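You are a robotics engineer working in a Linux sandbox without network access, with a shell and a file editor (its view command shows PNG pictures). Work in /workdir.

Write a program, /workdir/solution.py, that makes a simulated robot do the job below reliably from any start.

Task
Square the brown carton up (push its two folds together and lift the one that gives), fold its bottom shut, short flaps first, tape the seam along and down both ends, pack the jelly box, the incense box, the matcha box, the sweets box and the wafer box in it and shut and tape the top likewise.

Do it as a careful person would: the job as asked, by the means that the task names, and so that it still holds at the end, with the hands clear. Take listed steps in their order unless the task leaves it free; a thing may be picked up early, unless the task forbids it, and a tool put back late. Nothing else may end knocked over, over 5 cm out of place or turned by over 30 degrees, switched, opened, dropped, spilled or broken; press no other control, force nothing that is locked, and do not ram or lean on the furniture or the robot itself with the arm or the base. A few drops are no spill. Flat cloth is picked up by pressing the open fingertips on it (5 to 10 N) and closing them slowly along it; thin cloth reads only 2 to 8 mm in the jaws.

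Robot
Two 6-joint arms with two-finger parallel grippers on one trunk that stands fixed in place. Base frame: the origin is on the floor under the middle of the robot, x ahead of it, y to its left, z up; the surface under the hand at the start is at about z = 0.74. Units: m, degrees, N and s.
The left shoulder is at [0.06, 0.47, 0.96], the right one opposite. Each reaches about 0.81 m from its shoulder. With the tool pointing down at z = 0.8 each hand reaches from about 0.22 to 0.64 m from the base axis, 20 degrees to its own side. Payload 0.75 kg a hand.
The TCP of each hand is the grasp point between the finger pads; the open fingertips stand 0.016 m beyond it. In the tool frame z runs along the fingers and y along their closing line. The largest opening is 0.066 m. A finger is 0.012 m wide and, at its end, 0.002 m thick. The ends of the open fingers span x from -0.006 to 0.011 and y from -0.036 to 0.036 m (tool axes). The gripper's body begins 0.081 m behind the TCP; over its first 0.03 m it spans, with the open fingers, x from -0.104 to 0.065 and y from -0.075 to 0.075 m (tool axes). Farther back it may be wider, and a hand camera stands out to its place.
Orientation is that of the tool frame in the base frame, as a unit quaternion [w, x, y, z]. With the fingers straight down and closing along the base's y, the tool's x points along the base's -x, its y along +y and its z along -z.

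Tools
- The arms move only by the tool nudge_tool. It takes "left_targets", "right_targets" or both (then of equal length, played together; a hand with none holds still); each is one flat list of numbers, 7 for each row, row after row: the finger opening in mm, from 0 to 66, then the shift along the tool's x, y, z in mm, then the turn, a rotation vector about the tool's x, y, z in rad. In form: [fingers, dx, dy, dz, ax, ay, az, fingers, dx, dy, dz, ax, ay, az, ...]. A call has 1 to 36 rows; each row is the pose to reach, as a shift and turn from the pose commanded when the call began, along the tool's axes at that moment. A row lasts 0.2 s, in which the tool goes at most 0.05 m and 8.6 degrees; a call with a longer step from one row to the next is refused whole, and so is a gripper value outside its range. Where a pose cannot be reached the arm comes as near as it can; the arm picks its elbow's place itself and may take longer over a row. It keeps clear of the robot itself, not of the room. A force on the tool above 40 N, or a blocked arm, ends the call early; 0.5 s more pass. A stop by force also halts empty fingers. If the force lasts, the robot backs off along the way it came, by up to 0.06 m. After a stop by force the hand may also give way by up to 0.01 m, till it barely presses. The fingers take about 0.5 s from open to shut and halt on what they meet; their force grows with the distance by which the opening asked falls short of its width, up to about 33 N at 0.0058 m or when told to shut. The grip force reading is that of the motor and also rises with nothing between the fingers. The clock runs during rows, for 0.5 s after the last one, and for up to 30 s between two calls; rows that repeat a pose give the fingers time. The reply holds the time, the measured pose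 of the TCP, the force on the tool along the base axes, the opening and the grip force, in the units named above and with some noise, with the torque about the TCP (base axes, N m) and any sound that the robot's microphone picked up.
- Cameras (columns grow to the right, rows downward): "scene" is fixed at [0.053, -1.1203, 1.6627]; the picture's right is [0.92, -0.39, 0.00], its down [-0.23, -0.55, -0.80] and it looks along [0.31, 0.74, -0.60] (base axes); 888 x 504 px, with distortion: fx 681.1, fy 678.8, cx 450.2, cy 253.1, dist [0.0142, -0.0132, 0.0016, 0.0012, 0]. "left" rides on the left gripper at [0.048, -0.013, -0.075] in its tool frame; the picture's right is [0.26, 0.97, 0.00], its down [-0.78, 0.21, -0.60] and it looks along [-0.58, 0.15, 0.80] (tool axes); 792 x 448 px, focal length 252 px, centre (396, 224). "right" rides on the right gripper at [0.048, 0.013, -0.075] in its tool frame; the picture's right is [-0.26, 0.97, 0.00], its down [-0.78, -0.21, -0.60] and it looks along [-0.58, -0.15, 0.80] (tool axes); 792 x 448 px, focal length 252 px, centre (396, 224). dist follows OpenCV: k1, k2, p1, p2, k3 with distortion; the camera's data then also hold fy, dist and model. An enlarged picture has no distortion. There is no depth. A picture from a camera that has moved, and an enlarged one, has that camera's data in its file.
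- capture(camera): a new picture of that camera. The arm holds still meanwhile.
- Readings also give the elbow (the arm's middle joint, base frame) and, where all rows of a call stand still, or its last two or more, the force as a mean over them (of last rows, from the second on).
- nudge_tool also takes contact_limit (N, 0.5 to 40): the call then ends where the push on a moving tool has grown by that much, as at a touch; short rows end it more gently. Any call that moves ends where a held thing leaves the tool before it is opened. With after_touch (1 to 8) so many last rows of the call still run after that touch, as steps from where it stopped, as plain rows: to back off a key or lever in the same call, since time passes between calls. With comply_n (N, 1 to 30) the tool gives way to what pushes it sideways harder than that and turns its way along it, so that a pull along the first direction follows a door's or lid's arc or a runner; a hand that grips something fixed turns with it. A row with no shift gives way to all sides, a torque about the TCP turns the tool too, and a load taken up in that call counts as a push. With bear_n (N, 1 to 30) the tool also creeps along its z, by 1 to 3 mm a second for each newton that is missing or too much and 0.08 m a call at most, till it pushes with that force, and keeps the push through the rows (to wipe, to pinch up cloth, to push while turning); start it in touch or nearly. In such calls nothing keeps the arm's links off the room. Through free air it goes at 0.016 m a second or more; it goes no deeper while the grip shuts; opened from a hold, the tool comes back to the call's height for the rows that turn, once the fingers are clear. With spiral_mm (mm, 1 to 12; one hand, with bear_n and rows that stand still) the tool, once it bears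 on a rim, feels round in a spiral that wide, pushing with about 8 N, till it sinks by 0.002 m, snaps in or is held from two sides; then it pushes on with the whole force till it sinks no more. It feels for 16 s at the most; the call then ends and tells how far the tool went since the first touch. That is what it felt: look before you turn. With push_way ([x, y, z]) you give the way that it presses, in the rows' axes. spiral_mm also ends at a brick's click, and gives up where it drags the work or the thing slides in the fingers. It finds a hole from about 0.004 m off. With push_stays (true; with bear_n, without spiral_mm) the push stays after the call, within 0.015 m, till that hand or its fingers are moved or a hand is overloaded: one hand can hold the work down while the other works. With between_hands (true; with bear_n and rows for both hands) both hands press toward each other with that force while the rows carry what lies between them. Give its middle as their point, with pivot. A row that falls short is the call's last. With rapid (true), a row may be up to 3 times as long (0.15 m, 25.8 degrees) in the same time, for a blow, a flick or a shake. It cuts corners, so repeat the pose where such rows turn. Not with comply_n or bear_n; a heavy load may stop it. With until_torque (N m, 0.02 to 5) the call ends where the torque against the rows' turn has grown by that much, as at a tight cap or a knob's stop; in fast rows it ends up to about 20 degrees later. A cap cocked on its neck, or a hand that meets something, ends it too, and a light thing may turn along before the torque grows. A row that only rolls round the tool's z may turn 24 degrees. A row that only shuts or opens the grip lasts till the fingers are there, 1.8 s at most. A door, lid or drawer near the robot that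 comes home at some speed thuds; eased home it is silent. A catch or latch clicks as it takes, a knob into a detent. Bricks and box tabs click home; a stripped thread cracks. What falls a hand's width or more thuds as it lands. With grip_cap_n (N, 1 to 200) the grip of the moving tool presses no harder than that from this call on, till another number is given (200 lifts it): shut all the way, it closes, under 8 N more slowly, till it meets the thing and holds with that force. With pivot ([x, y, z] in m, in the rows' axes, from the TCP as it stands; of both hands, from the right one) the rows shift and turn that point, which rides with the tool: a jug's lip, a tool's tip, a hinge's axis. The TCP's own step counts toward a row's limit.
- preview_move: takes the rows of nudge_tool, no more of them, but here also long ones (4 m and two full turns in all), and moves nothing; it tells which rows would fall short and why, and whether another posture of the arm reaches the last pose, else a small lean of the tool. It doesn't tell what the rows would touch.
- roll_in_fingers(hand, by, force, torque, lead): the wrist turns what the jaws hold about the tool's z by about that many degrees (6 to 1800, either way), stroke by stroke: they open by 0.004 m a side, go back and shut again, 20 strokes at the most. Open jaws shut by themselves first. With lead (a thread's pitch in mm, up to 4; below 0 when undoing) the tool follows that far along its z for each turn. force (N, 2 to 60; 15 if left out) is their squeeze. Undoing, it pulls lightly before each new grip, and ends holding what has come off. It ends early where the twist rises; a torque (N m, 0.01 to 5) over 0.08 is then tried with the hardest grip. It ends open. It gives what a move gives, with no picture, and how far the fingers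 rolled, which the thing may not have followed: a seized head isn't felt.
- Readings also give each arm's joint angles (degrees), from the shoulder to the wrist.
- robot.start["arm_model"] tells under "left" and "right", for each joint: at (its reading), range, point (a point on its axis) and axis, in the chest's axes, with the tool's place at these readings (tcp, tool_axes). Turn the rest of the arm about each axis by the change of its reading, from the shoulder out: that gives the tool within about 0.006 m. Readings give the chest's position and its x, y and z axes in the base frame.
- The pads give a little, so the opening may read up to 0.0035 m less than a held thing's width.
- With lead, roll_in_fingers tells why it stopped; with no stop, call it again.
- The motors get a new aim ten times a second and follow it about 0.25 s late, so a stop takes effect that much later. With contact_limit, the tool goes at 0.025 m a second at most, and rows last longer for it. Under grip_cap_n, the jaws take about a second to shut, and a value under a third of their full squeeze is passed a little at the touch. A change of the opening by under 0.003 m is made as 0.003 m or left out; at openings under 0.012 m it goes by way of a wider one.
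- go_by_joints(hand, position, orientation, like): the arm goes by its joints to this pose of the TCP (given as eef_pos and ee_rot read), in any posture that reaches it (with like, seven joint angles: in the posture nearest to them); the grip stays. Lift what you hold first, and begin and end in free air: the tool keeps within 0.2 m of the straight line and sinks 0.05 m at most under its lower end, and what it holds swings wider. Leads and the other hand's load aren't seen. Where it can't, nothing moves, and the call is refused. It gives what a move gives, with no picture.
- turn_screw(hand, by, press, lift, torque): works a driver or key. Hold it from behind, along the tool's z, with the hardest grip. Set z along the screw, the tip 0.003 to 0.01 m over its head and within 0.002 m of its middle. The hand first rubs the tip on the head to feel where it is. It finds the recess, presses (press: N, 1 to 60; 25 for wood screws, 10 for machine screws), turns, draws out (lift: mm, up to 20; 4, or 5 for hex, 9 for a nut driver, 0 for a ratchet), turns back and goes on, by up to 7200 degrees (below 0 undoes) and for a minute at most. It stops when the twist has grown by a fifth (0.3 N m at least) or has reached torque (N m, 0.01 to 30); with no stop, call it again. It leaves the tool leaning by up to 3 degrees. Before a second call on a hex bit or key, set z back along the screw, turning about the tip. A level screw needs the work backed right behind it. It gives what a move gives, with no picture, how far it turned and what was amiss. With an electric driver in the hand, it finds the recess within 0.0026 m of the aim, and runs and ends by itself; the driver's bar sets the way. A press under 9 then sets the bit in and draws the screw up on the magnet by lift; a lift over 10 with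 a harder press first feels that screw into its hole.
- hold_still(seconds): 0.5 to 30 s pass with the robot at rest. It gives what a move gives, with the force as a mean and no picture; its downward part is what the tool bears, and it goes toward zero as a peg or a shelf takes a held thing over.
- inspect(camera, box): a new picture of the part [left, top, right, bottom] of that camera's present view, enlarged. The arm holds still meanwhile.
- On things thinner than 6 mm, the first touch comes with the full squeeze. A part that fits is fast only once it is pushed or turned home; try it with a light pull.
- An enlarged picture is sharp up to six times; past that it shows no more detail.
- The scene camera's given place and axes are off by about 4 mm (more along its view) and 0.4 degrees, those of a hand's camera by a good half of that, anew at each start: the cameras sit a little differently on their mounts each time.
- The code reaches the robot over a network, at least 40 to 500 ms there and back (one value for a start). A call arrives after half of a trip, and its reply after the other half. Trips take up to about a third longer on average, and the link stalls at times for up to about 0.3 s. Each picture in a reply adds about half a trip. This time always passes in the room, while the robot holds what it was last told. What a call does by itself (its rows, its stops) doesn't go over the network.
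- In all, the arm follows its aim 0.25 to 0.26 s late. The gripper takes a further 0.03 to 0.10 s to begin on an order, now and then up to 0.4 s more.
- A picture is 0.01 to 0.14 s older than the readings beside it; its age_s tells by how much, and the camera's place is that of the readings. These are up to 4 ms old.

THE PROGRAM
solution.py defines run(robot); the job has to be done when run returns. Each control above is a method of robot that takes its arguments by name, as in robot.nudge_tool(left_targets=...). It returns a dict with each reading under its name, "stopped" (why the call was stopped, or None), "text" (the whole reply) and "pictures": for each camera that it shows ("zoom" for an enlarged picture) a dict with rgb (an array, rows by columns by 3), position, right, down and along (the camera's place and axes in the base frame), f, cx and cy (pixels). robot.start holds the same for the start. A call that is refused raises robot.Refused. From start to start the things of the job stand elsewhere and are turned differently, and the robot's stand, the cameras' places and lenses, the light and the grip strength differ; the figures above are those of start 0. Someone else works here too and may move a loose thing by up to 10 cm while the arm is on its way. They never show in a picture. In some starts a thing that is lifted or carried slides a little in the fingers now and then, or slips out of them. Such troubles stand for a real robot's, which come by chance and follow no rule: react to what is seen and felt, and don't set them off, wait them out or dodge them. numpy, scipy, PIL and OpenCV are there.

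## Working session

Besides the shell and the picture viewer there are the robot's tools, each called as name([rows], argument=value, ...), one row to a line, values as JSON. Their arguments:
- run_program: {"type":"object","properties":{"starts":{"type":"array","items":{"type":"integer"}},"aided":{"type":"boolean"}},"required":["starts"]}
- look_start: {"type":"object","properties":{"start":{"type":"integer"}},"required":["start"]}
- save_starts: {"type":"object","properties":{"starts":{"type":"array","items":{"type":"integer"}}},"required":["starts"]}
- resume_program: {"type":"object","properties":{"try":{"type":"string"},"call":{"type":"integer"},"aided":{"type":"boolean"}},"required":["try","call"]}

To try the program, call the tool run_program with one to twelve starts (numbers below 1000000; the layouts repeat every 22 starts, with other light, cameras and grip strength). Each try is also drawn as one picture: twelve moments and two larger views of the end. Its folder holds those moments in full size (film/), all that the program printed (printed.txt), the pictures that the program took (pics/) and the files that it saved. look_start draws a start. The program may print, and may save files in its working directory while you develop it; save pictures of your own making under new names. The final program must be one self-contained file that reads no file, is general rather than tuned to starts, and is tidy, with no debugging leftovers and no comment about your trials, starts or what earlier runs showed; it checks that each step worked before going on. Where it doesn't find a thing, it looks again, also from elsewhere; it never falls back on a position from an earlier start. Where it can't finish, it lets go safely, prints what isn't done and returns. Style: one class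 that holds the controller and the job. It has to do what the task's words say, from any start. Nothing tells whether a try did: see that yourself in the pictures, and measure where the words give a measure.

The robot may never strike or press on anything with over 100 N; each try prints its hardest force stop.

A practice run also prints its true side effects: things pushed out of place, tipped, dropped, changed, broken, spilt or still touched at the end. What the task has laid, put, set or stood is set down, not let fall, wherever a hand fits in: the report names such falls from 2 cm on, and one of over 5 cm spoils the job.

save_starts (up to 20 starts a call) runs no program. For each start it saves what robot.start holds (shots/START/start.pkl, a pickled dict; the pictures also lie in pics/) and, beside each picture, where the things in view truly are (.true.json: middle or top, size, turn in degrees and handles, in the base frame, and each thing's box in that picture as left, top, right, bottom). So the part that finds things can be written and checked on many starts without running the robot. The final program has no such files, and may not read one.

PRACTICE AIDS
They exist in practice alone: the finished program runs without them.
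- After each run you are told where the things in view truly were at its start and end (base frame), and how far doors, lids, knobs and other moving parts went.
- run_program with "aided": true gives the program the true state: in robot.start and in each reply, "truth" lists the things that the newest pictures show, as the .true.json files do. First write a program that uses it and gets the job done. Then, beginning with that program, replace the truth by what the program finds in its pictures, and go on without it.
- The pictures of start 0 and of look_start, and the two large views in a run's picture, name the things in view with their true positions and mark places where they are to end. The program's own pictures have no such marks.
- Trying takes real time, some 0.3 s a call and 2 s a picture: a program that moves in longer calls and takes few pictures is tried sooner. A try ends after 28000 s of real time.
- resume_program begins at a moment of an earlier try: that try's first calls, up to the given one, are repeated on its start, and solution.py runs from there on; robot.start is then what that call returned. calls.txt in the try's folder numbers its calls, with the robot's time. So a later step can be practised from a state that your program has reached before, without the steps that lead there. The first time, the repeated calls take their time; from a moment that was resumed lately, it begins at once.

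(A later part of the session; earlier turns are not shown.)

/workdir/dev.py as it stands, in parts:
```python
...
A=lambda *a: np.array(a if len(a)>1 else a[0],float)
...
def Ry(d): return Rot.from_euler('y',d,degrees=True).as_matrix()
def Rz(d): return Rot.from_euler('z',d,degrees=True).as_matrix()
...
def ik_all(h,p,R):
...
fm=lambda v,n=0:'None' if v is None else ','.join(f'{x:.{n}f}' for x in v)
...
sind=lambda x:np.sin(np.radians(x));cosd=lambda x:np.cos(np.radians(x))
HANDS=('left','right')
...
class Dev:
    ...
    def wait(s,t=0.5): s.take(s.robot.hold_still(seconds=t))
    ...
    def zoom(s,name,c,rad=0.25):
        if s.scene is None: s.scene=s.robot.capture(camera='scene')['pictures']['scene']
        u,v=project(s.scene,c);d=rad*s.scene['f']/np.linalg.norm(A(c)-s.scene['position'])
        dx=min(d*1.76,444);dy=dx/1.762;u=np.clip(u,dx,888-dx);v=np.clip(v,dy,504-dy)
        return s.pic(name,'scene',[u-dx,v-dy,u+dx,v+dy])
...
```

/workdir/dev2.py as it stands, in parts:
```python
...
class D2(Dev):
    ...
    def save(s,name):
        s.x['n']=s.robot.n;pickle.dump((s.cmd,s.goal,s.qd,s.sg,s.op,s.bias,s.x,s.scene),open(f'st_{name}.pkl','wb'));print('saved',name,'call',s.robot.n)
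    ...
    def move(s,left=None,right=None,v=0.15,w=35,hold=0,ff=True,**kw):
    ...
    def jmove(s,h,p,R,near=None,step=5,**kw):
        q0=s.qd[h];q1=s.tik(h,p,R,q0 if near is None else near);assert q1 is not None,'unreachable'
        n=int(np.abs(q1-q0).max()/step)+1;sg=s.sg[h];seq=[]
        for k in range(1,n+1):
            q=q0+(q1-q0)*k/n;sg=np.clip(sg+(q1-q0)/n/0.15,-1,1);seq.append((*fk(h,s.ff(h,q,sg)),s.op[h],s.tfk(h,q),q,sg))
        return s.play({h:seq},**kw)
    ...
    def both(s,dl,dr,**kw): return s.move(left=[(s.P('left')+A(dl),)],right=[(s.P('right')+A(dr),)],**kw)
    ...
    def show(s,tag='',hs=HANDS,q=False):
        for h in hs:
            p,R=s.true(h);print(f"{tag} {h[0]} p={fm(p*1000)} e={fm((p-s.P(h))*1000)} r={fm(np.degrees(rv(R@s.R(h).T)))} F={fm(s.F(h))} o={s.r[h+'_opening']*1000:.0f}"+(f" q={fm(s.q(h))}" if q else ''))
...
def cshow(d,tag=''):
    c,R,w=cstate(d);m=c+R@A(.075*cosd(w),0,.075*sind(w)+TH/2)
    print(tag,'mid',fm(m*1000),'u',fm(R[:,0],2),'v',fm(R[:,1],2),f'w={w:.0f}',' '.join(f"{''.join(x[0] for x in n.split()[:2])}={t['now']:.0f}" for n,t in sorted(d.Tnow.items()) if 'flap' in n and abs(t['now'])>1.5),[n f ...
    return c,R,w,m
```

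```bash
cd /workdir && ls && cat dev.py
```

```text
__pycache__
an1.py
an2.py
an3.py
an4.py
dev.py
dev2.py
mont.py
pics
runs
shots
solution.py
start0
t.py
topv.py
v
vw
import numpy as np, cv2, json, time
from scipy.spatial.transform import Rotation as Rot
from PIL import Image
np.set_printoptions(precision=4,suppress=True,linewidth=170)
A=lambda *a: np.array(a if len(a)>1 else a[0],float)
def unit(v): v=np.asarray(v,float); return v/np.linalg.norm(v)
def Rx(d): return Rot.from_euler('x',d,degrees=True).as_matrix()
def Ry(d): return Rot.from_euler('y',d,degrees=True).as_matrix()
def Rz(d): return Rot.from_euler('z',d,degrees=True).as_matrix()
def Rax(ax,d): return Rot.from_rotvec(unit(ax)*np.radians(d)).as_matrix()
def q2R(q): return Rot.from_quat([q[1],q[2],q[3],q[0]]).as_matrix()
def R2q(R): x,y,z,w=Rot.from_matrix(R).as_quat(); return [w,x,y,z]
def rv(R): return Rot.from_matrix(R).as_rotvec()
def frame(z,y=None,x=None):
    z=unit(z)
    if y is not None:
        y=A(y); y=unit(y-z*(y@z)); x=np.cross(y,z)
    else:
        x=A(x); x=unit(x-z*(x@z)); y=np.cross(z,x)
    return np.stack([x,y,z],1)
DOWN=frame([0,0,-1],[0,1,0])
SH={'left':A(0.06,0.47,0.96),'right':A(0.06,-0.47,0.96)}
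SG={'left':-1,'right':1}
LO=A(-175,-104,2,-175,-105,-175);HI=A(175,70,178,175,126,175)
L1=np.hypot(0.0596,0.3);A1=np.degrees(np.arctan2(0.0596,0.3));L2=0.3;L3=0.1998
def fk(h,q,allp=False):
    s=SG[h];R=Rz(s*q[0])@Ry(q[1]);e=SH[h]+R@A(0.0596,0,0.3)
    R=R@Ry(q[2]);w=e+R@A(0,0,L2);R=R@Rz(s*q[3])@Ry(q[4])@Rz(s*q[5]);p=w+R@A(0,0,L3)
    return (p,R,e,w) if allp else (p,R)
def ik_all(h,p,R):
    s=SG[h];w=A(p)-R[:,2]*L3-SH[h];r=np.hypot(w[0],w[1]);d=np.linalg.norm(w)
    c=(d*d-L1*L1-L2*L2)/(2*L1*L2)
    if abs(c)>1: return []
    b=np.degrees(np.arccos(c));q1=np.degrees(np.arctan2(w[1],w[0]))
    a=np.degrees(np.arctan2(r,w[2])-np.arctan2(L2*np.sin(np.radians(b)),L1+L2*np.cos(np.radians(b))))
    q2=a-A1;q3=b+A1
    M=(Rz(q1)@Ry(q2+q3)).T@R
    t=np.degrees(np.arccos(np.clip(M[2,2],-1,1)));f=np.degrees(np.arctan2(M[1,2],M[0,2]));g=np.degrees(np.arctan2(M[2,1],-M[2,0]))
    wr=lambda x:(x+180)%360-180
    return [A(s*q1,q2,q3,s*f,t,s*g),A(s*q1,q2,q3,wr(s*f+180),-t,wr(s*g+180))]
def ik(h,p,R,near=None):
    S=[q for q in ik_all(h,p,R) if np.all(q>=LO) and np.all(q<=HI)]
    if not S: return None
    near=A(0,0,90,0,80,0) if near is None else near
    return min(S,key=lambda q:np.abs(q-near)[3:].sum())
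def project(p,X):
    d=np.asarray(X,float)-p['position']
    x=d@p['right'];y=d@p['down'];z=np.maximum(d@p['along'],1e-6)
    x=x/z;y=y/z
    if 'dist' in p:
        k1,k2,p1,p2,k3=p['dist'];r2=np.minimum(x*x+y*y,1.5)
        s=1+k1*r2+k2*r2**2+k3*r2**3
        x,y=x*s+2*p1*x*y+p2*(r2+2*x*x),y*s+p1*(r2+2*y*y)+2*p2*x*y
    return np.stack([p['f']*x+p['cx'],p.get('fy',p['f'])*y+p['cy']],-1)
fm=lambda v,n=0:'None' if v is None else ','.join(f'{x:.{n}f}' for x in v)
Z=A(0,0,1)
sind=lambda x:np.sin(np.radians(x));cosd=lambda x:np.cos(np.radians(x))
HANDS=('left','right')
class Count:
    def __init__(s,r): s.r=r;s.n=0
    def __getattr__(s,k):
        f=getattr(s.r,k)
        def g(**kw): s.n+=1;return f(**kw)
        return g
class Dev:
    def __init__(s,robot):
        s.robot=Count(robot);s.r=robot.start;s.T={};s.cmd={};s.op={};s.n=0
        s.take(s.r)
        if 'left_eef_pos' not in s.r: s.take(s.robot.hold_still(seconds=0.5))
        for h in HANDS:
            s.cmd[h]=s.pose(h);s.op[h]=66 if s.r[h+'_opening']>0.06 else 0
        s.scene=robot.start.get('pictures',{}).get('scene')
    def take(s,r):
        if 'left_eef_pos' in r: s.r=r
        s.Tnow={t['name'].replace('brown carton ',''):t for t in r.get('truth',[])}
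        s.T.update(s.Tnow)
        for l in r['text'].split('\n'):
            if any(k in l.lower() for k in('sound','heard','stop','short')) and not l.startswith('stops so'): print('   !',l[:200])
        return r
    def pose(s,h): return A(s.r[h+'_eef_pos']),q2R(s.r[h+'_ee_rot'])
    def q(s,h): return np.delete(A(s.r[h+'_joint angles']),2)
    def F(s,h): return A(s.r[h+'_ft_force'])
    def rows(s,h,way,v,w):
        p0,R0=s.cmd[h];o=s.op[h];out=[]
        for x in way:
            p1=p0 if x[0] is None else A(x[0]);R1=R0 if len(x)<2 or x[1] is None else x[1]
            if len(x)>2 and x[2] is not None: o=x[2]
            out.append((p0,R0,p1,R1,o,max(1,np.linalg.norm(p1-p0)/(v*0.2),np.degrees(np.linalg.norm(rv(R0.T@R1)))/(w*0.2))))
            p0,R0=p1,R1
        return out
    def move(s,left=None,right=None,v=0.15,w=35,hold=0,**kw):
        ways={h:s.rows(h,x,v,w) for h,x in(('left',left),('right',right)) if x is not None}
        N=[int(np.ceil(max(ways[h][k][5] for h in ways)-1e-6)) for k in range(len(next(iter(ways.values()))))]
        seq={h:[] for h in ways}
        for h in ways:
            for (p0,R0,p1,R1,o,_),n in zip(ways[h],N):
                d=rv(R0.T@R1)
                seq[h]+=[(p0+(p1-p0)*k/n,R0@Rot.from_rotvec(d*k/n).as_matrix(),o) for k in range(1,n+1)]
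            seq[h]+=[seq[h][-1]]*hold
        for k in range(0,sum(N)+hold,36):
            args={}
            for h in ways:
                p0,R0=s.cmd[h];fl=[]
                for p,R,o in seq[h][k:k+36]: fl+=[float(o),*map(float,R0.T@(p-p0)*1000),*map(float,rv(R0.T@R))]
                args[h+'_targets']=fl
            r=s.take(s.robot.nudge_tool(**args,**kw))
            for h in ways:
                p,R,o=seq[h][k:k+36][-1];s.op[h]=o
                s.cmd[h]=s.pose(h) if r['stopped'] or 'bear_n' in kw or 'comply_n' in kw else (p,R)
            if r['stopped']:
                return False
        return True
    def go(s,h,p=None,R=None,o=None,**kw): return s.move(**{h:[(p,R,o)]},**kw)
    def rel(s,h,d,**kw): return s.go(h,s.cmd[h][0]+A(d),**kw)
    def fix(s,h,p,R=None,n=2,tol=0.0015):
        for _ in range(n):
            pm,Rm=s.pose(h);e=A(p)-pm
            if np.linalg.norm(e)<tol: break
            s.go(h,s.cmd[h][0]+e,None if R is None else R@Rm.T@s.cmd[h][1],hold=1)
    def grip(s,h,o,**kw): return s.go(h,None,None,o,hold=2,**kw)
    def joints(s,h,p,R,like=None):
        kw={} if like is None else dict(like=[float(x) for x in np.insert(like,2,0)])
        r=s.take(s.robot.go_by_joints(hand=h,position=[float(x) for x in p],orientation=[float(x) for x in R2q(R)],**kw))
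        s.cmd[h]=(A(p),R) if not r['stopped'] else s.pose(h)
        if r['stopped']: print('   STOPPED',r['stopped'])
    def wait(s,t=0.5): s.take(s.robot.hold_still(seconds=t))
    def show(s,tag='',hs=HANDS,q=False):
        for h in hs:
            p,R=s.pose(h);print(f"{tag} {h[0]} p={fm(p*1000)} e={fm((p-s.cmd[h][0])*1000)} F={fm(s.F(h))} o={s.r[h+'_opening']*1000:.0f}"+(f" q={fm(s.q(h))}" if q else ''))
    def pic(s,name,cam='scene',box=None):
        r=s.take(s.robot.capture(camera=cam) if box is None else s.robot.inspect(camera=cam,box=[int(b) for b in box]))
        p=r['pictures'][cam if box is None else 'zoom']
        if cam=='scene' and box is None: s.scene=p
        Image.fromarray(p['rgb']).save(f'p{s.n:02d}_{name}.png');s.n+=1
        return p
    def zoom(s,name,c,rad=0.25):
        if s.scene is None: s.scene=s.robot.capture(camera='scene')['pictures']['scene']
        u,v=project(s.scene,c);d=rad*s.scene['f']/np.linalg.norm(A(c)-s.scene['position'])
        dx=min(d*1.76,444);dy=dx/1.762;u=np.clip(u,dx,888-dx);v=np.clip(v,dy,504-dy)
        return s.pic(name,'scene',[u-dx,v-dy,u+dx,v+dy])
    def carton(s,tag=''):
        b=s.Tnow.get('brown carton',{})
        print(tag,'C',b.get('centre'),b.get('yaw'),b.get('tilt'),' '.join(f"{''.join(w[0] for w in n.split()[:2])}={t['now']:.0f}" for n,t in sorted(s.Tnow.items()) if 'now' in t and (abs(t['now'])>0.5 or 'wall' in n)))
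CAMP={'left':A(0.048,-0.013,-0.075),'right':A(0.048,0.013,-0.075)}
def camR(h):
    s=1 if h=='left' else -1
    M=np.array([[0.26*s,0.97,0],[-0.78,0.21*s,-0.6],[-0.58,0.15*s,0.8]]).T
    U,_,V=np.linalg.svd(M);return U@V
def handcam(h,p,R):
    C=R@camR(h);return dict(position=p+R@CAMP[h],right=C[:,0],down=C[:,1],along=C[:,2],f=252.2,cx=396,cy=224)
def jpath(h,q0,q1,step=5):
    n=int(np.abs(q1-q0).max()/step)+1
    return [fk(h,q0+(q1-q0)*k/n) for k in range(1,n+1)]
def jac(h,q):
    p,R=fk(h,q);J=np.zeros((6,6))
    for k in range(6):
        e=np.zeros(6);e[k]=1e-3;p1,R1=fk(h,q+e);J[:,k]=np.r_[p1-p,rv(R1@R.T)]/np.radians(1e-3)
    return J
def load(f):
    p={k:(np.array(v) if isinstance(v,list) else v) for k,v in json.load(open(f[:-4]+'.json')).items()};p['rgb']=np.array(Image.open(f).convert('RGB'));return p
```

```bash
cd /workdir && cat dev2.py && cat solution.py && cat vw && cat mont.py
```

```text
from dev import *
import pickle
CAL={8:{'left':([-0.2,-0.4,-0.1,0.4,-1.3,-0.1],[-0.1,0.5,0.2],[-6,0,-1]),'right':([0.6,0.2,-0.3,-3.3,0.4,-0.6],[-0.4,0,0.6],[1.6,3.7,1.5])}}
def grav(h,q):
    p,R,e,w=fk(h,q,True);r=lambda x:(x-SH[h])@Rz(SG[h]*q[0])[:,0]
    c=w+R@A(-0.01,0,0.08)
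    return 9.81*(0.8*r(e)/2+0.8*(r(e)+r(w))/2+0.9*r(c))
class D2(Dev):
    def __init__(s,robot,layout=8,state=None):
        super().__init__(robot)
        s.cal=CAL.get(layout,{h:([0]*6,[0]*3,[0]*3) for h in HANDS})
        s.goal={};s.qd={};s.sg={};s.bias={h:np.zeros(6) for h in HANDS};s.x={}
        if state:
            st=pickle.load(open(state if state.startswith('/') else __import__('glob').glob(f'/workdir/runs/{state.split(":")[0]}_*/st_{state.split(":")[1]}.pkl')[0],'rb'))
            s.cmd,s.goal,s.qd,s.sg,s.op,s.bias,s.x,s.scene=st;s.robot.n+=s.x.get('n',0);return
        for h in HANDS:
            s.qd[h]=s.q(h);s.sg[h]=np.zeros(6);s.sync(h)
    def save(s,name):
        s.x['n']=s.robot.n;pickle.dump((s.cmd,s.goal,s.qd,s.sg,s.op,s.bias,s.x,s.scene),open(f'st_{name}.pkl','wb'));print('saved',name,'call',s.robot.n)
    def ff(s,h,q,sg):
        g=grav(h,q);return q+A(0,-0.15-0.15*g,-0.42,0,0,0)+sg*A(0.15,0.45+0.05*g,0.42,0.12,0.22,0.2)+s.bias[h]
    def sync(s,h,q=None):
        q=s.q(h) if q is None else q
        s.sg[h]=np.sign(q-s.q(h));s.bias[h]*=0;qc=s.ff(h,q,s.sg[h]);s.joints(h,*fk(h,qc),like=qc);s.qd[h]=q;s.goal[h]=s.tfk(h,q)
    def jump(s,h,p,R,near=None):
        q=s.tik(h,p,R,s.qd[h] if near is None else near);assert q is not None,'unreachable';s.sync(h,q)
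    def tfk(s,h,q):
        o,b,t=s.cal[h];p,R=fk(h,q+o);B=Rot.from_rotvec(np.radians(b)).as_matrix()
        return SH[h]+B@(p-SH[h])+A(t)/1000,B@R
    def tik(s,h,p,R,near=None):
        o,b,t=s.cal[h];B=Rot.from_rotvec(np.radians(b)).as_matrix()
        q=ik(h,SH[h]+B.T@(A(p)-A(t)/1000-SH[h]),B.T@R,near)
        return None if q is None else q-o
    def true(s,h): return s.tfk(h,ik(h,*s.pose(h),s.q(h)) if abs(s.q(h)[4])>5 and ik(h,*s.pose(h),s.q(h)) is not None else s.q(h))
    def P(s,h): return s.goal[h][0]
    def R(s,h): return s.goal[h][1]
    def move(s,left=None,right=None,v=0.15,w=35,hold=0,ff=True,**kw):
        ways={}
        for h,way in (('left',left),('right',right)):
            if way is None: continue
            p0,R0=s.goal[h];o=s.op[h];ways[h]=[]
            for x in way:
                p1=p0 if x[0] is None else A(x[0]);R1=R0 if len(x)<2 or x[1] is None else x[1]
                if len(x)>2 and x[2] is not None: o=x[2]
                ways[h].append((p0,R0,p1,R1,o,max(1,np.linalg.norm(p1-p0)/(v*0.2),np.degrees(np.linalg.norm(rv(R0.T@R1)))/(w*0.2))));p0,R0=p1,R1
        N=[int(np.ceil(max(ways[h][k][5] for h in ways)-1e-6)) for k in range(len(next(iter(ways.values()))))]
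        seq={h:[] for h in ways}
        for h in ways:
            q=s.qd[h];sg=s.sg[h]
            for (p0,R0,p1,R1,o,_),n in zip(ways[h],N):
                d=rv(R0.T@R1)
                for k in range(1,n+1):
                    g=(p0+(p1-p0)*k/n,R0@Rot.from_rotvec(d*k/n).as_matrix());q1=s.tik(h,*g,q)
                    assert q1 is not None and np.abs(q1-q).max()<75,f'unreachable {h} {g[0]} {q} {q1} {ik_all(h,*g)}'
                    if ff: sg=np.clip(sg+(q1-q)/0.15,-1,1)
                    q=q1;seq[h].append((*fk(h,s.ff(h,q,sg)),o,g,q,sg))
            seq[h]+=[seq[h][-1]]*hold
        return s.play(seq,**kw)
    def jmove(s,h,p,R,near=None,step=5,**kw):
        q0=s.qd[h];q1=s.tik(h,p,R,q0 if near is None else near);assert q1 is not None,'unreachable'
        n=int(np.abs(q1-q0).max()/step)+1;sg=s.sg[h];seq=[]
        for k in range(1,n+1):
            q=q0+(q1-q0)*k/n;sg=np.clip(sg+(q1-q0)/n/0.15,-1,1);seq.append((*fk(h,s.ff(h,q,sg)),s.op[h],s.tfk(h,q),q,sg))
        return s.play({h:seq},**kw)
    def play(s,seq,**kw):
        out={h:[] for h in seq};prev={h:s.cmd[h] for h in seq}
        for k in range(len(next(iter(seq.values())))):
            n=int(max(max(np.linalg.norm(seq[h][k][0]-prev[h][0])/0.049,np.degrees(np.linalg.norm(rv(prev[h][1].T@seq[h][k][1])))/8.4) for h in seq))+1
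            for h in seq:
                p0,R0=prev[h];p1,R1=seq[h][k][:2];d=rv(R0.T@R1)
                out[h]+=[(p0+(p1-p0)*j/n,R0@Rot.from_rotvec(d*j/n).as_matrix(),*seq[h][k][2:]) for j in range(1,n+1)];prev[h]=(p1,R1)
        for k in range(0,len(next(iter(out.values()))),36):
            args={}
            for h in out:
                p0,R0=s.cmd[h];fl=[]
                for p,R,o,*_ in out[h][k:k+36]: fl+=[float(o),*map(float,R0.T@(p-p0)*1000),*map(float,rv(R0.T@R))]
                args[h+'_targets']=fl
            r=s.take(s.robot.nudge_tool(**args,**kw))
            for h in out:
                p,R,s.op[h],s.goal[h],s.qd[h],s.sg[h]=out[h][k:k+36][-1];s.cmd[h]=(p,R)
                if r['stopped']: s.cmd[h]=s.pose(h);s.goal[h]=s.true(h);s.qd[h]=s.q(h)
            if r['stopped']: return False
        return True
    def rel(s,h,d,**kw): return s.go(h,s.P(h)+A(d),**kw)
    def both(s,dl,dr,**kw): return s.move(left=[(s.P('left')+A(dl),)],right=[(s.P('right')+A(dr),)],**kw)
    def fix(s,*hs):
        seq={}
        for h in hs:
            q=ik(h,*s.pose(h),s.q(h));e=s.qd[h]-q;m=np.abs(e)>A(.08,.1,.1,.3,.2,.4)
            same=m&(np.sign(e)==np.sign(s.sg[h]));s.bias[h]=s.bias[h]+same*e
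            sg=np.where(m,np.sign(e),s.sg[h]);seq[h]=[(*fk(h,s.ff(h,s.qd[h],sg)),s.op[h],s.goal[h],s.qd[h],sg)]*2
        s.play(seq)
    def show(s,tag='',hs=HANDS,q=False):
        for h in hs:
            p,R=s.true(h);print(f"{tag} {h[0]} p={fm(p*1000)} e={fm((p-s.P(h))*1000)} r={fm(np.degrees(rv(R@s.R(h).T)))} F={fm(s.F(h))} o={s.r[h+'_opening']*1000:.0f}"+(f" q={fm(s.q(h))}" if q else ''))
def tipz(R,o=66):
    "depth of the lowest fingertip point below the TCP"
    return max(-(R@A(x,y*(o/2000+0.003),0.016))[2] for x in(-.006,.008) for y in(-1,1))
ROLLER=A(0.235,-0.034,0)
def gunR(s,beta):
    x=-s*cosd(beta)-Z*sind(beta);y=-s*sind(beta)+Z*cosd(beta);return np.stack([x,y,np.cross(x,y)],1)
def gun(d,tag=''):
    g=d.Tnow.get('red tape gun')
    if not g: print(tag,'gun unseen');return
    p,R=d.true('right');H=A(g['handles'][0]);c=A(g['centre'])
    print(tag,'gun H',fm(R.T@(H-p)*1000),'c',fm(R.T@(c-p)*1000),g['yaw'],g['tilt'],'M',d.r['right_moment'],'gf',d.r['right_grip_force'],[n for n in d.Tnow if n.split()[-1] not in('box','flap','wall','gun','inside','carton')])
def gunrel(d,h='right'):
    "gun frame in the tool frame, from the truth"
    g=d.Tnow.get('red tape gun')
    if not g: return None
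    p,R=d.true(h);H=R.T@(A(g['handles'][0])-p);c=R.T@(A(g['centre'])-p);v=c-H
    sy=np.sign(v[1]);th=np.degrees(np.arctan2(v[0],v[2]));a=np.degrees(np.arcsin(abs(v[1])/np.linalg.norm(v)))-10
    gx=A(sind(th),0,cosd(th));gy=A(0,sy,0);G=np.stack([gx,gy,np.cross(gx,gy)],1)@Rz(a)
    return H,G,th,a
def gshow(d,tag=''):
    x=gunrel(d);p,R=d.true('right')
    if x is None: print(tag,'gun unseen');return
    H,G,th,a=x;print(tag,'roller',fm((p+R@(H+G@ROLLER))*1000),f'th={th:.0f} a={a:.1f} H',fm(H*1000),'e',fm((p-d.P('right'))*1000),'F',fm(d.F('right')),[(n,d.Tnow[n]) for n in d.Tnow if n.split()[-1] not in('box','flap','wall','gun','inside','carton')])
TH=0.0035
def cparts(w,fl={}):
    "centres of the carton's parts in the root frame (origin front wall centre; x to right wall, y to top, z inward)"
    e=A(cosd(w),0,sind(w));c0=A(-.11,0,TH/2);c1=A(.11,0,TH/2);c2=c1+.15*e;c3=c0+.15*e;out={}
    for n,a,b,hh in(('front',c0,c1,.0505),('right',c1,c2,.0465),('back',c2,c3,.0505),('left',c3,c0,.0465)):
        t=unit(b-a);inn=np.cross(t,A(0,1,0));m=(a+b)/2-inn*TH/2;out[n+' wall' if n!='front' else 'brown carton']=m
        for e_,sg in(('top',1),('bottom',-1)):
            k=f'{n} {e_} flap';f=fl.get(k,0);out[k]=m+A(0,sg*hh,0)+.0382*(A(0,sg,0)*cosd(f)+inn*sind(f))
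    return out
def cstate(d):
    "root position, root axes and wall angle from the truth"
    N=d.Tnow;w=next((t['now'] if n!='back wall' else 180-t['now'] for n,t in N.items() if n.endswith('wall')),None)
    if w is None: w=d.x.get('w',90)
    d.x['w']=w
    P=cparts(w,{n:t['now'] for n,t in N.items() if 'flap' in n});ks=[k for k in P if k in N]
    X=A([P[k] for k in ks]);Y=A([N[k]['centre'] for k in ks]);R=Rot.align_vectors(Y-Y.mean(0),X-X.mean(0))[0].as_matrix()
    return Y.mean(0)-R@X.mean(0),R,w
def cshow(d,tag=''):
    c,R,w=cstate(d);m=c+R@A(.075*cosd(w),0,.075*sind(w)+TH/2)
    print(tag,'mid',fm(m*1000),'u',fm(R[:,0],2),'v',fm(R[:,1],2),f'w={w:.0f}',' '.join(f"{''.join(x[0] for x in n.split()[:2])}={t['now']:.0f}" for n,t in sorted(d.Tnow.items()) if 'flap' in n and abs(t['now'])>1.5),[n for n in d.Tnow if n.split()[-1] not in('box','flap','wall','gun','inside','carton')] or '')
    return c,R,w,m
import sys;sys.path.insert(0,'/workdir')
from dev2 import *
def run(robot):
    d=D2(robot,state='021:pinned')
    c,R,w,m=cshow(d);u=R[:,0]
    d.rel('left',0.1*Z-0.05*u)
    b0=d.P('right')-0.15*(u*cosd(w)+Z*sind(w))
    arc=lambda th,k=0:(b0+0.15*(u*cosd(th)+Z*sind(th))+k*u,)
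    for th,k in((100,0),(115,0),(130,0.003),(145,0.01),(155,0.015),(165,0.02)):
        d.move(right=[arc(th,k)],v=0.05);d.show(th,['right']);cshow(d)
    d.zoom('flat',c,0.2);d.save('flat')
    d.move(right=[arc(t,0.02) for t in(150,135,120)]+[(arc(110,0.02)[0]+0.05*Z,)],v=0.08);cshow(d,'free');d.rel('right',0.1*u+0.05*Z);cshow(d);d.zoom('free',c,0.2);d.save('free')
#!/usr/bin/env python3
# vw [cols] [w] [pattern]: montage of the last run's saved pictures -> v/a.png
import sys,glob,os
from mont import mont
r=os.environ.get('R')
r=glob.glob(f'/workdir/runs/{r}_*')[0] if r else sorted(glob.glob('/workdir/runs/*'),key=lambda x:int(os.path.basename(x).split('_')[0]))[-1]
pats=sys.argv[3:] or ['p[0-9]*.png']
f=[x for p in pats for x in sorted(glob.glob(r+'/'+p))]
mont(f,'/workdir/v/a.png',int(sys.argv[1]),int(sys.argv[2]));print(r,len(f))
import sys
from PIL import Image, ImageDraw
def mont(files,out,cols=3,w=640,crop=None,labels=None):
    ims=[Image.open(f).convert('RGB') for f in files]
    if crop: ims=[i.crop(crop) for i in ims]
    h=int(w*ims[0].height/ims[0].width)
    rows=(len(ims)+cols-1)//cols
    M=Image.new('RGB',(cols*w,rows*h))
    for k,i in enumerate(ims):
        i=i.resize((w,h),Image.LANCZOS)
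        ImageDraw.Draw(i).text((4,4),labels[k] if labels else files[k][-28:],fill=(0,255,0))
        M.paste(i,((k%cols)*w,(k//cols)*h))
    M.save(out)
if __name__=='__main__':
    mont(sys.argv[4:],sys.argv[1],int(sys.argv[2]),int(sys.argv[3]))
```

```bash
cd /workdir
ls runs/025_start8; cat runs/025_start8/printed.txt; R=025 ./vw 2 800
```

```text
calls.txt
film
film.png
p00_flat.png
p01_free.png
pics
printed.txt
solution.py
st_flat.pkl
st_free.pkl
 mid 431,-117,819 u -0.15,-0.99,-0.00 v 0.99,-0.15,0.00 w=88  
100 r p=417,-205,908 e=2,-1,5 r=0,-0,-0 F=-8,-7,3 o=66
 mid 433,-102,818 u -0.14,-0.99,0.00 v 0.99,-0.14,0.00 w=100  
115 r p=423,-168,897 e=2,-0,5 r=0,-1,-0 F=-8,-7,4 o=66
 mid 435,-83,811 u -0.14,-0.99,-0.00 v 0.99,-0.14,0.00 w=115  
130 r p=426,-139,873 e=0,-1,2 r=-0,-0,-0 F=-10,-8,3 o=66
 mid 438,-66,801 u -0.14,-0.99,-0.00 v 0.99,-0.14,-0.00 w=130  
145 r p=434,-117,862 e=6,2,20 r=1,-2,-0 F=-12,-13,18 o=66
 mid 446,-47,796 u -0.15,-0.99,0.00 v 0.99,-0.15,-0.00 w=135  
   ! stopped in row 3 (right hand): the force on the tool passed its limit at 40 N (the readings are from after the stop); the commanded pose is now the measured one
155 r p=441,-105,861 e=0,0,0 r=0,0,0 F=1,2,3 o=66
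 mid 454,-34,796 u -0.16,-0.99,0.00 v 0.99,-0.16,-0.00 w=135  
   ! stopped in row 7 (right hand): the force on the tool passed its limit at 41 N (the readings are from after the stop); the commanded pose is now the measured one
165 r p=448,-95,861 e=0,0,0 r=0,0,0 F=-4,-2,0 o=66
 mid 462,-21,796 u -0.16,-0.99,0.00 v 0.99,-0.16,-0.00 w=135  
saved flat call 30
free mid 454,-67,819 u -0.18,-0.98,-0.00 v 0.98,-0.18,-0.00 w=90  
 mid 454,-67,819 u -0.18,-0.98,-0.00 v 0.98,-0.18,-0.00 w=90  
saved free call 33
/workdir/runs/025_start8 2
```

View /workdir/v/a.png

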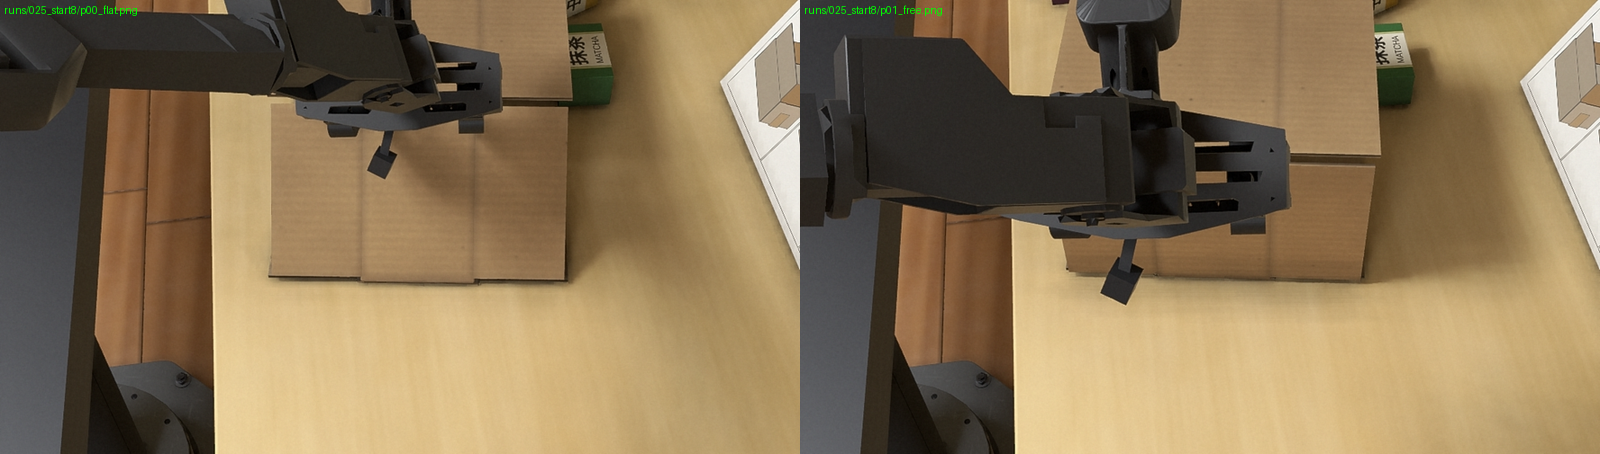

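View /workdir/start0/pics/000_scene.png

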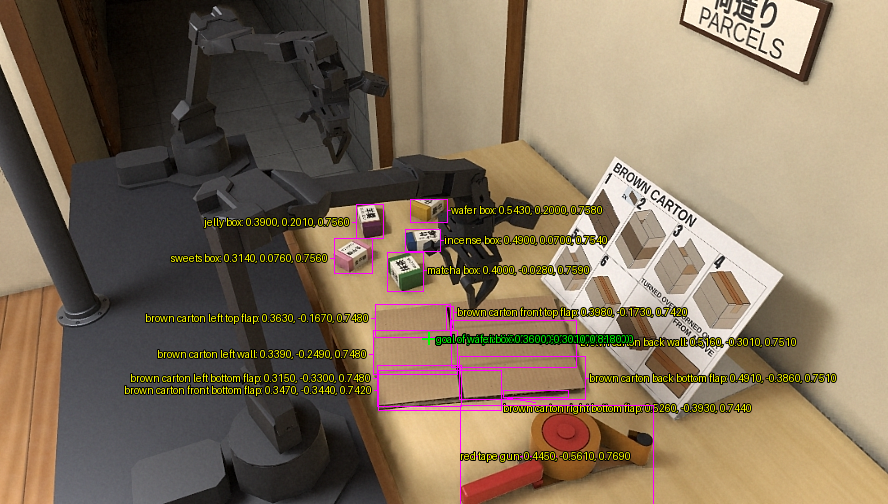

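```bash
cd /workdir && cat >> dev2.py <<'E'
def touch_pose(c,inward,close,tilt,cam,press=0):
    "open fingertips on a wall at c; close = closing axis; tool tilted by tilt towards 'cam' side (cam = tool x at zero tilt)"
    z=inward*cosd(tilt)+cam*sind(tilt);x=cam*cosd(tilt)-inward*sind(tilt);R=np.stack([x,np.cross(z,x),z],1)
    return c+inward*(press-0.008*abs(sind(tilt)))-R@A(0.002,0,0.016),R
E
cat > solution.py <<'E'
import sys;sys.path.insert(0,'/workdir')
from dev2 import *
def run(robot):
    d=D2(robot,state='025:free');d.wait()
    c,R,w,m=cshow(d);u,v,n=R.T
    print({k:fm(A(t['centre'])*1000) for k,t in d.T.items() if k.endswith('box')})
    def H(m,R,t,pr):
        u,v,n=R.T
        return {h:touch_pose(m+n*0.01-s*u*0.1135,s*u,v,t,-n,pr) for h,s in(('left',1),('right',-1))}
    a=H(m,R,30,-0.03)
    d.both(0.1*Z,0.08*Z)
    for h in HANDS:
        print(h,fm(d.qd[h]),[fm(q) for q in ik_all(h,*a[h])])
        d.op[h]=66;d.jmove(h,a[h][0]+0.1*Z,a[h][1])
    mv=lambda L,**k:d.move(left=[x['left'] for x in L],right=[x['right'] for x in L],**k)
    mv([a]);d.show('pre')
    mv([H(m,R,30,0.007)],v=0.04);d.show('sq');cshow(d);d.zoom('sq',m,0.25);d.save('sq')
    R1=Rz(-90);m1=A(0.42,-0.12,0.905)
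    mv([H(m+0.04*Z,R,30,0.007),H(m1,R1,30,0.007)],v=0.08);d.show('up');cshow(d)
    mv([H(m1,Ry(k)@R1,30-k/4,0.007) for k in(15,30,45,60,75,90)],v=0.08,w=25);d.show('rolled');cshow(d);d.zoom('rolled',m,0.25)
    R2=Ry(90)@R1;m2=A(0.42,-0.12,0.8665)
    mv([H(m2,R2,7.5,0.007)],v=0.05);d.show('down');cshow(d)
    mv([H(m2,R2,7.5,-0.03)],v=0.05);cshow(d);d.both(A(0,.05,.1),A(0,-.05,.1));d.zoom('stand',m2,0.25);d.save('stand')
E
```

```text
(no output)
```

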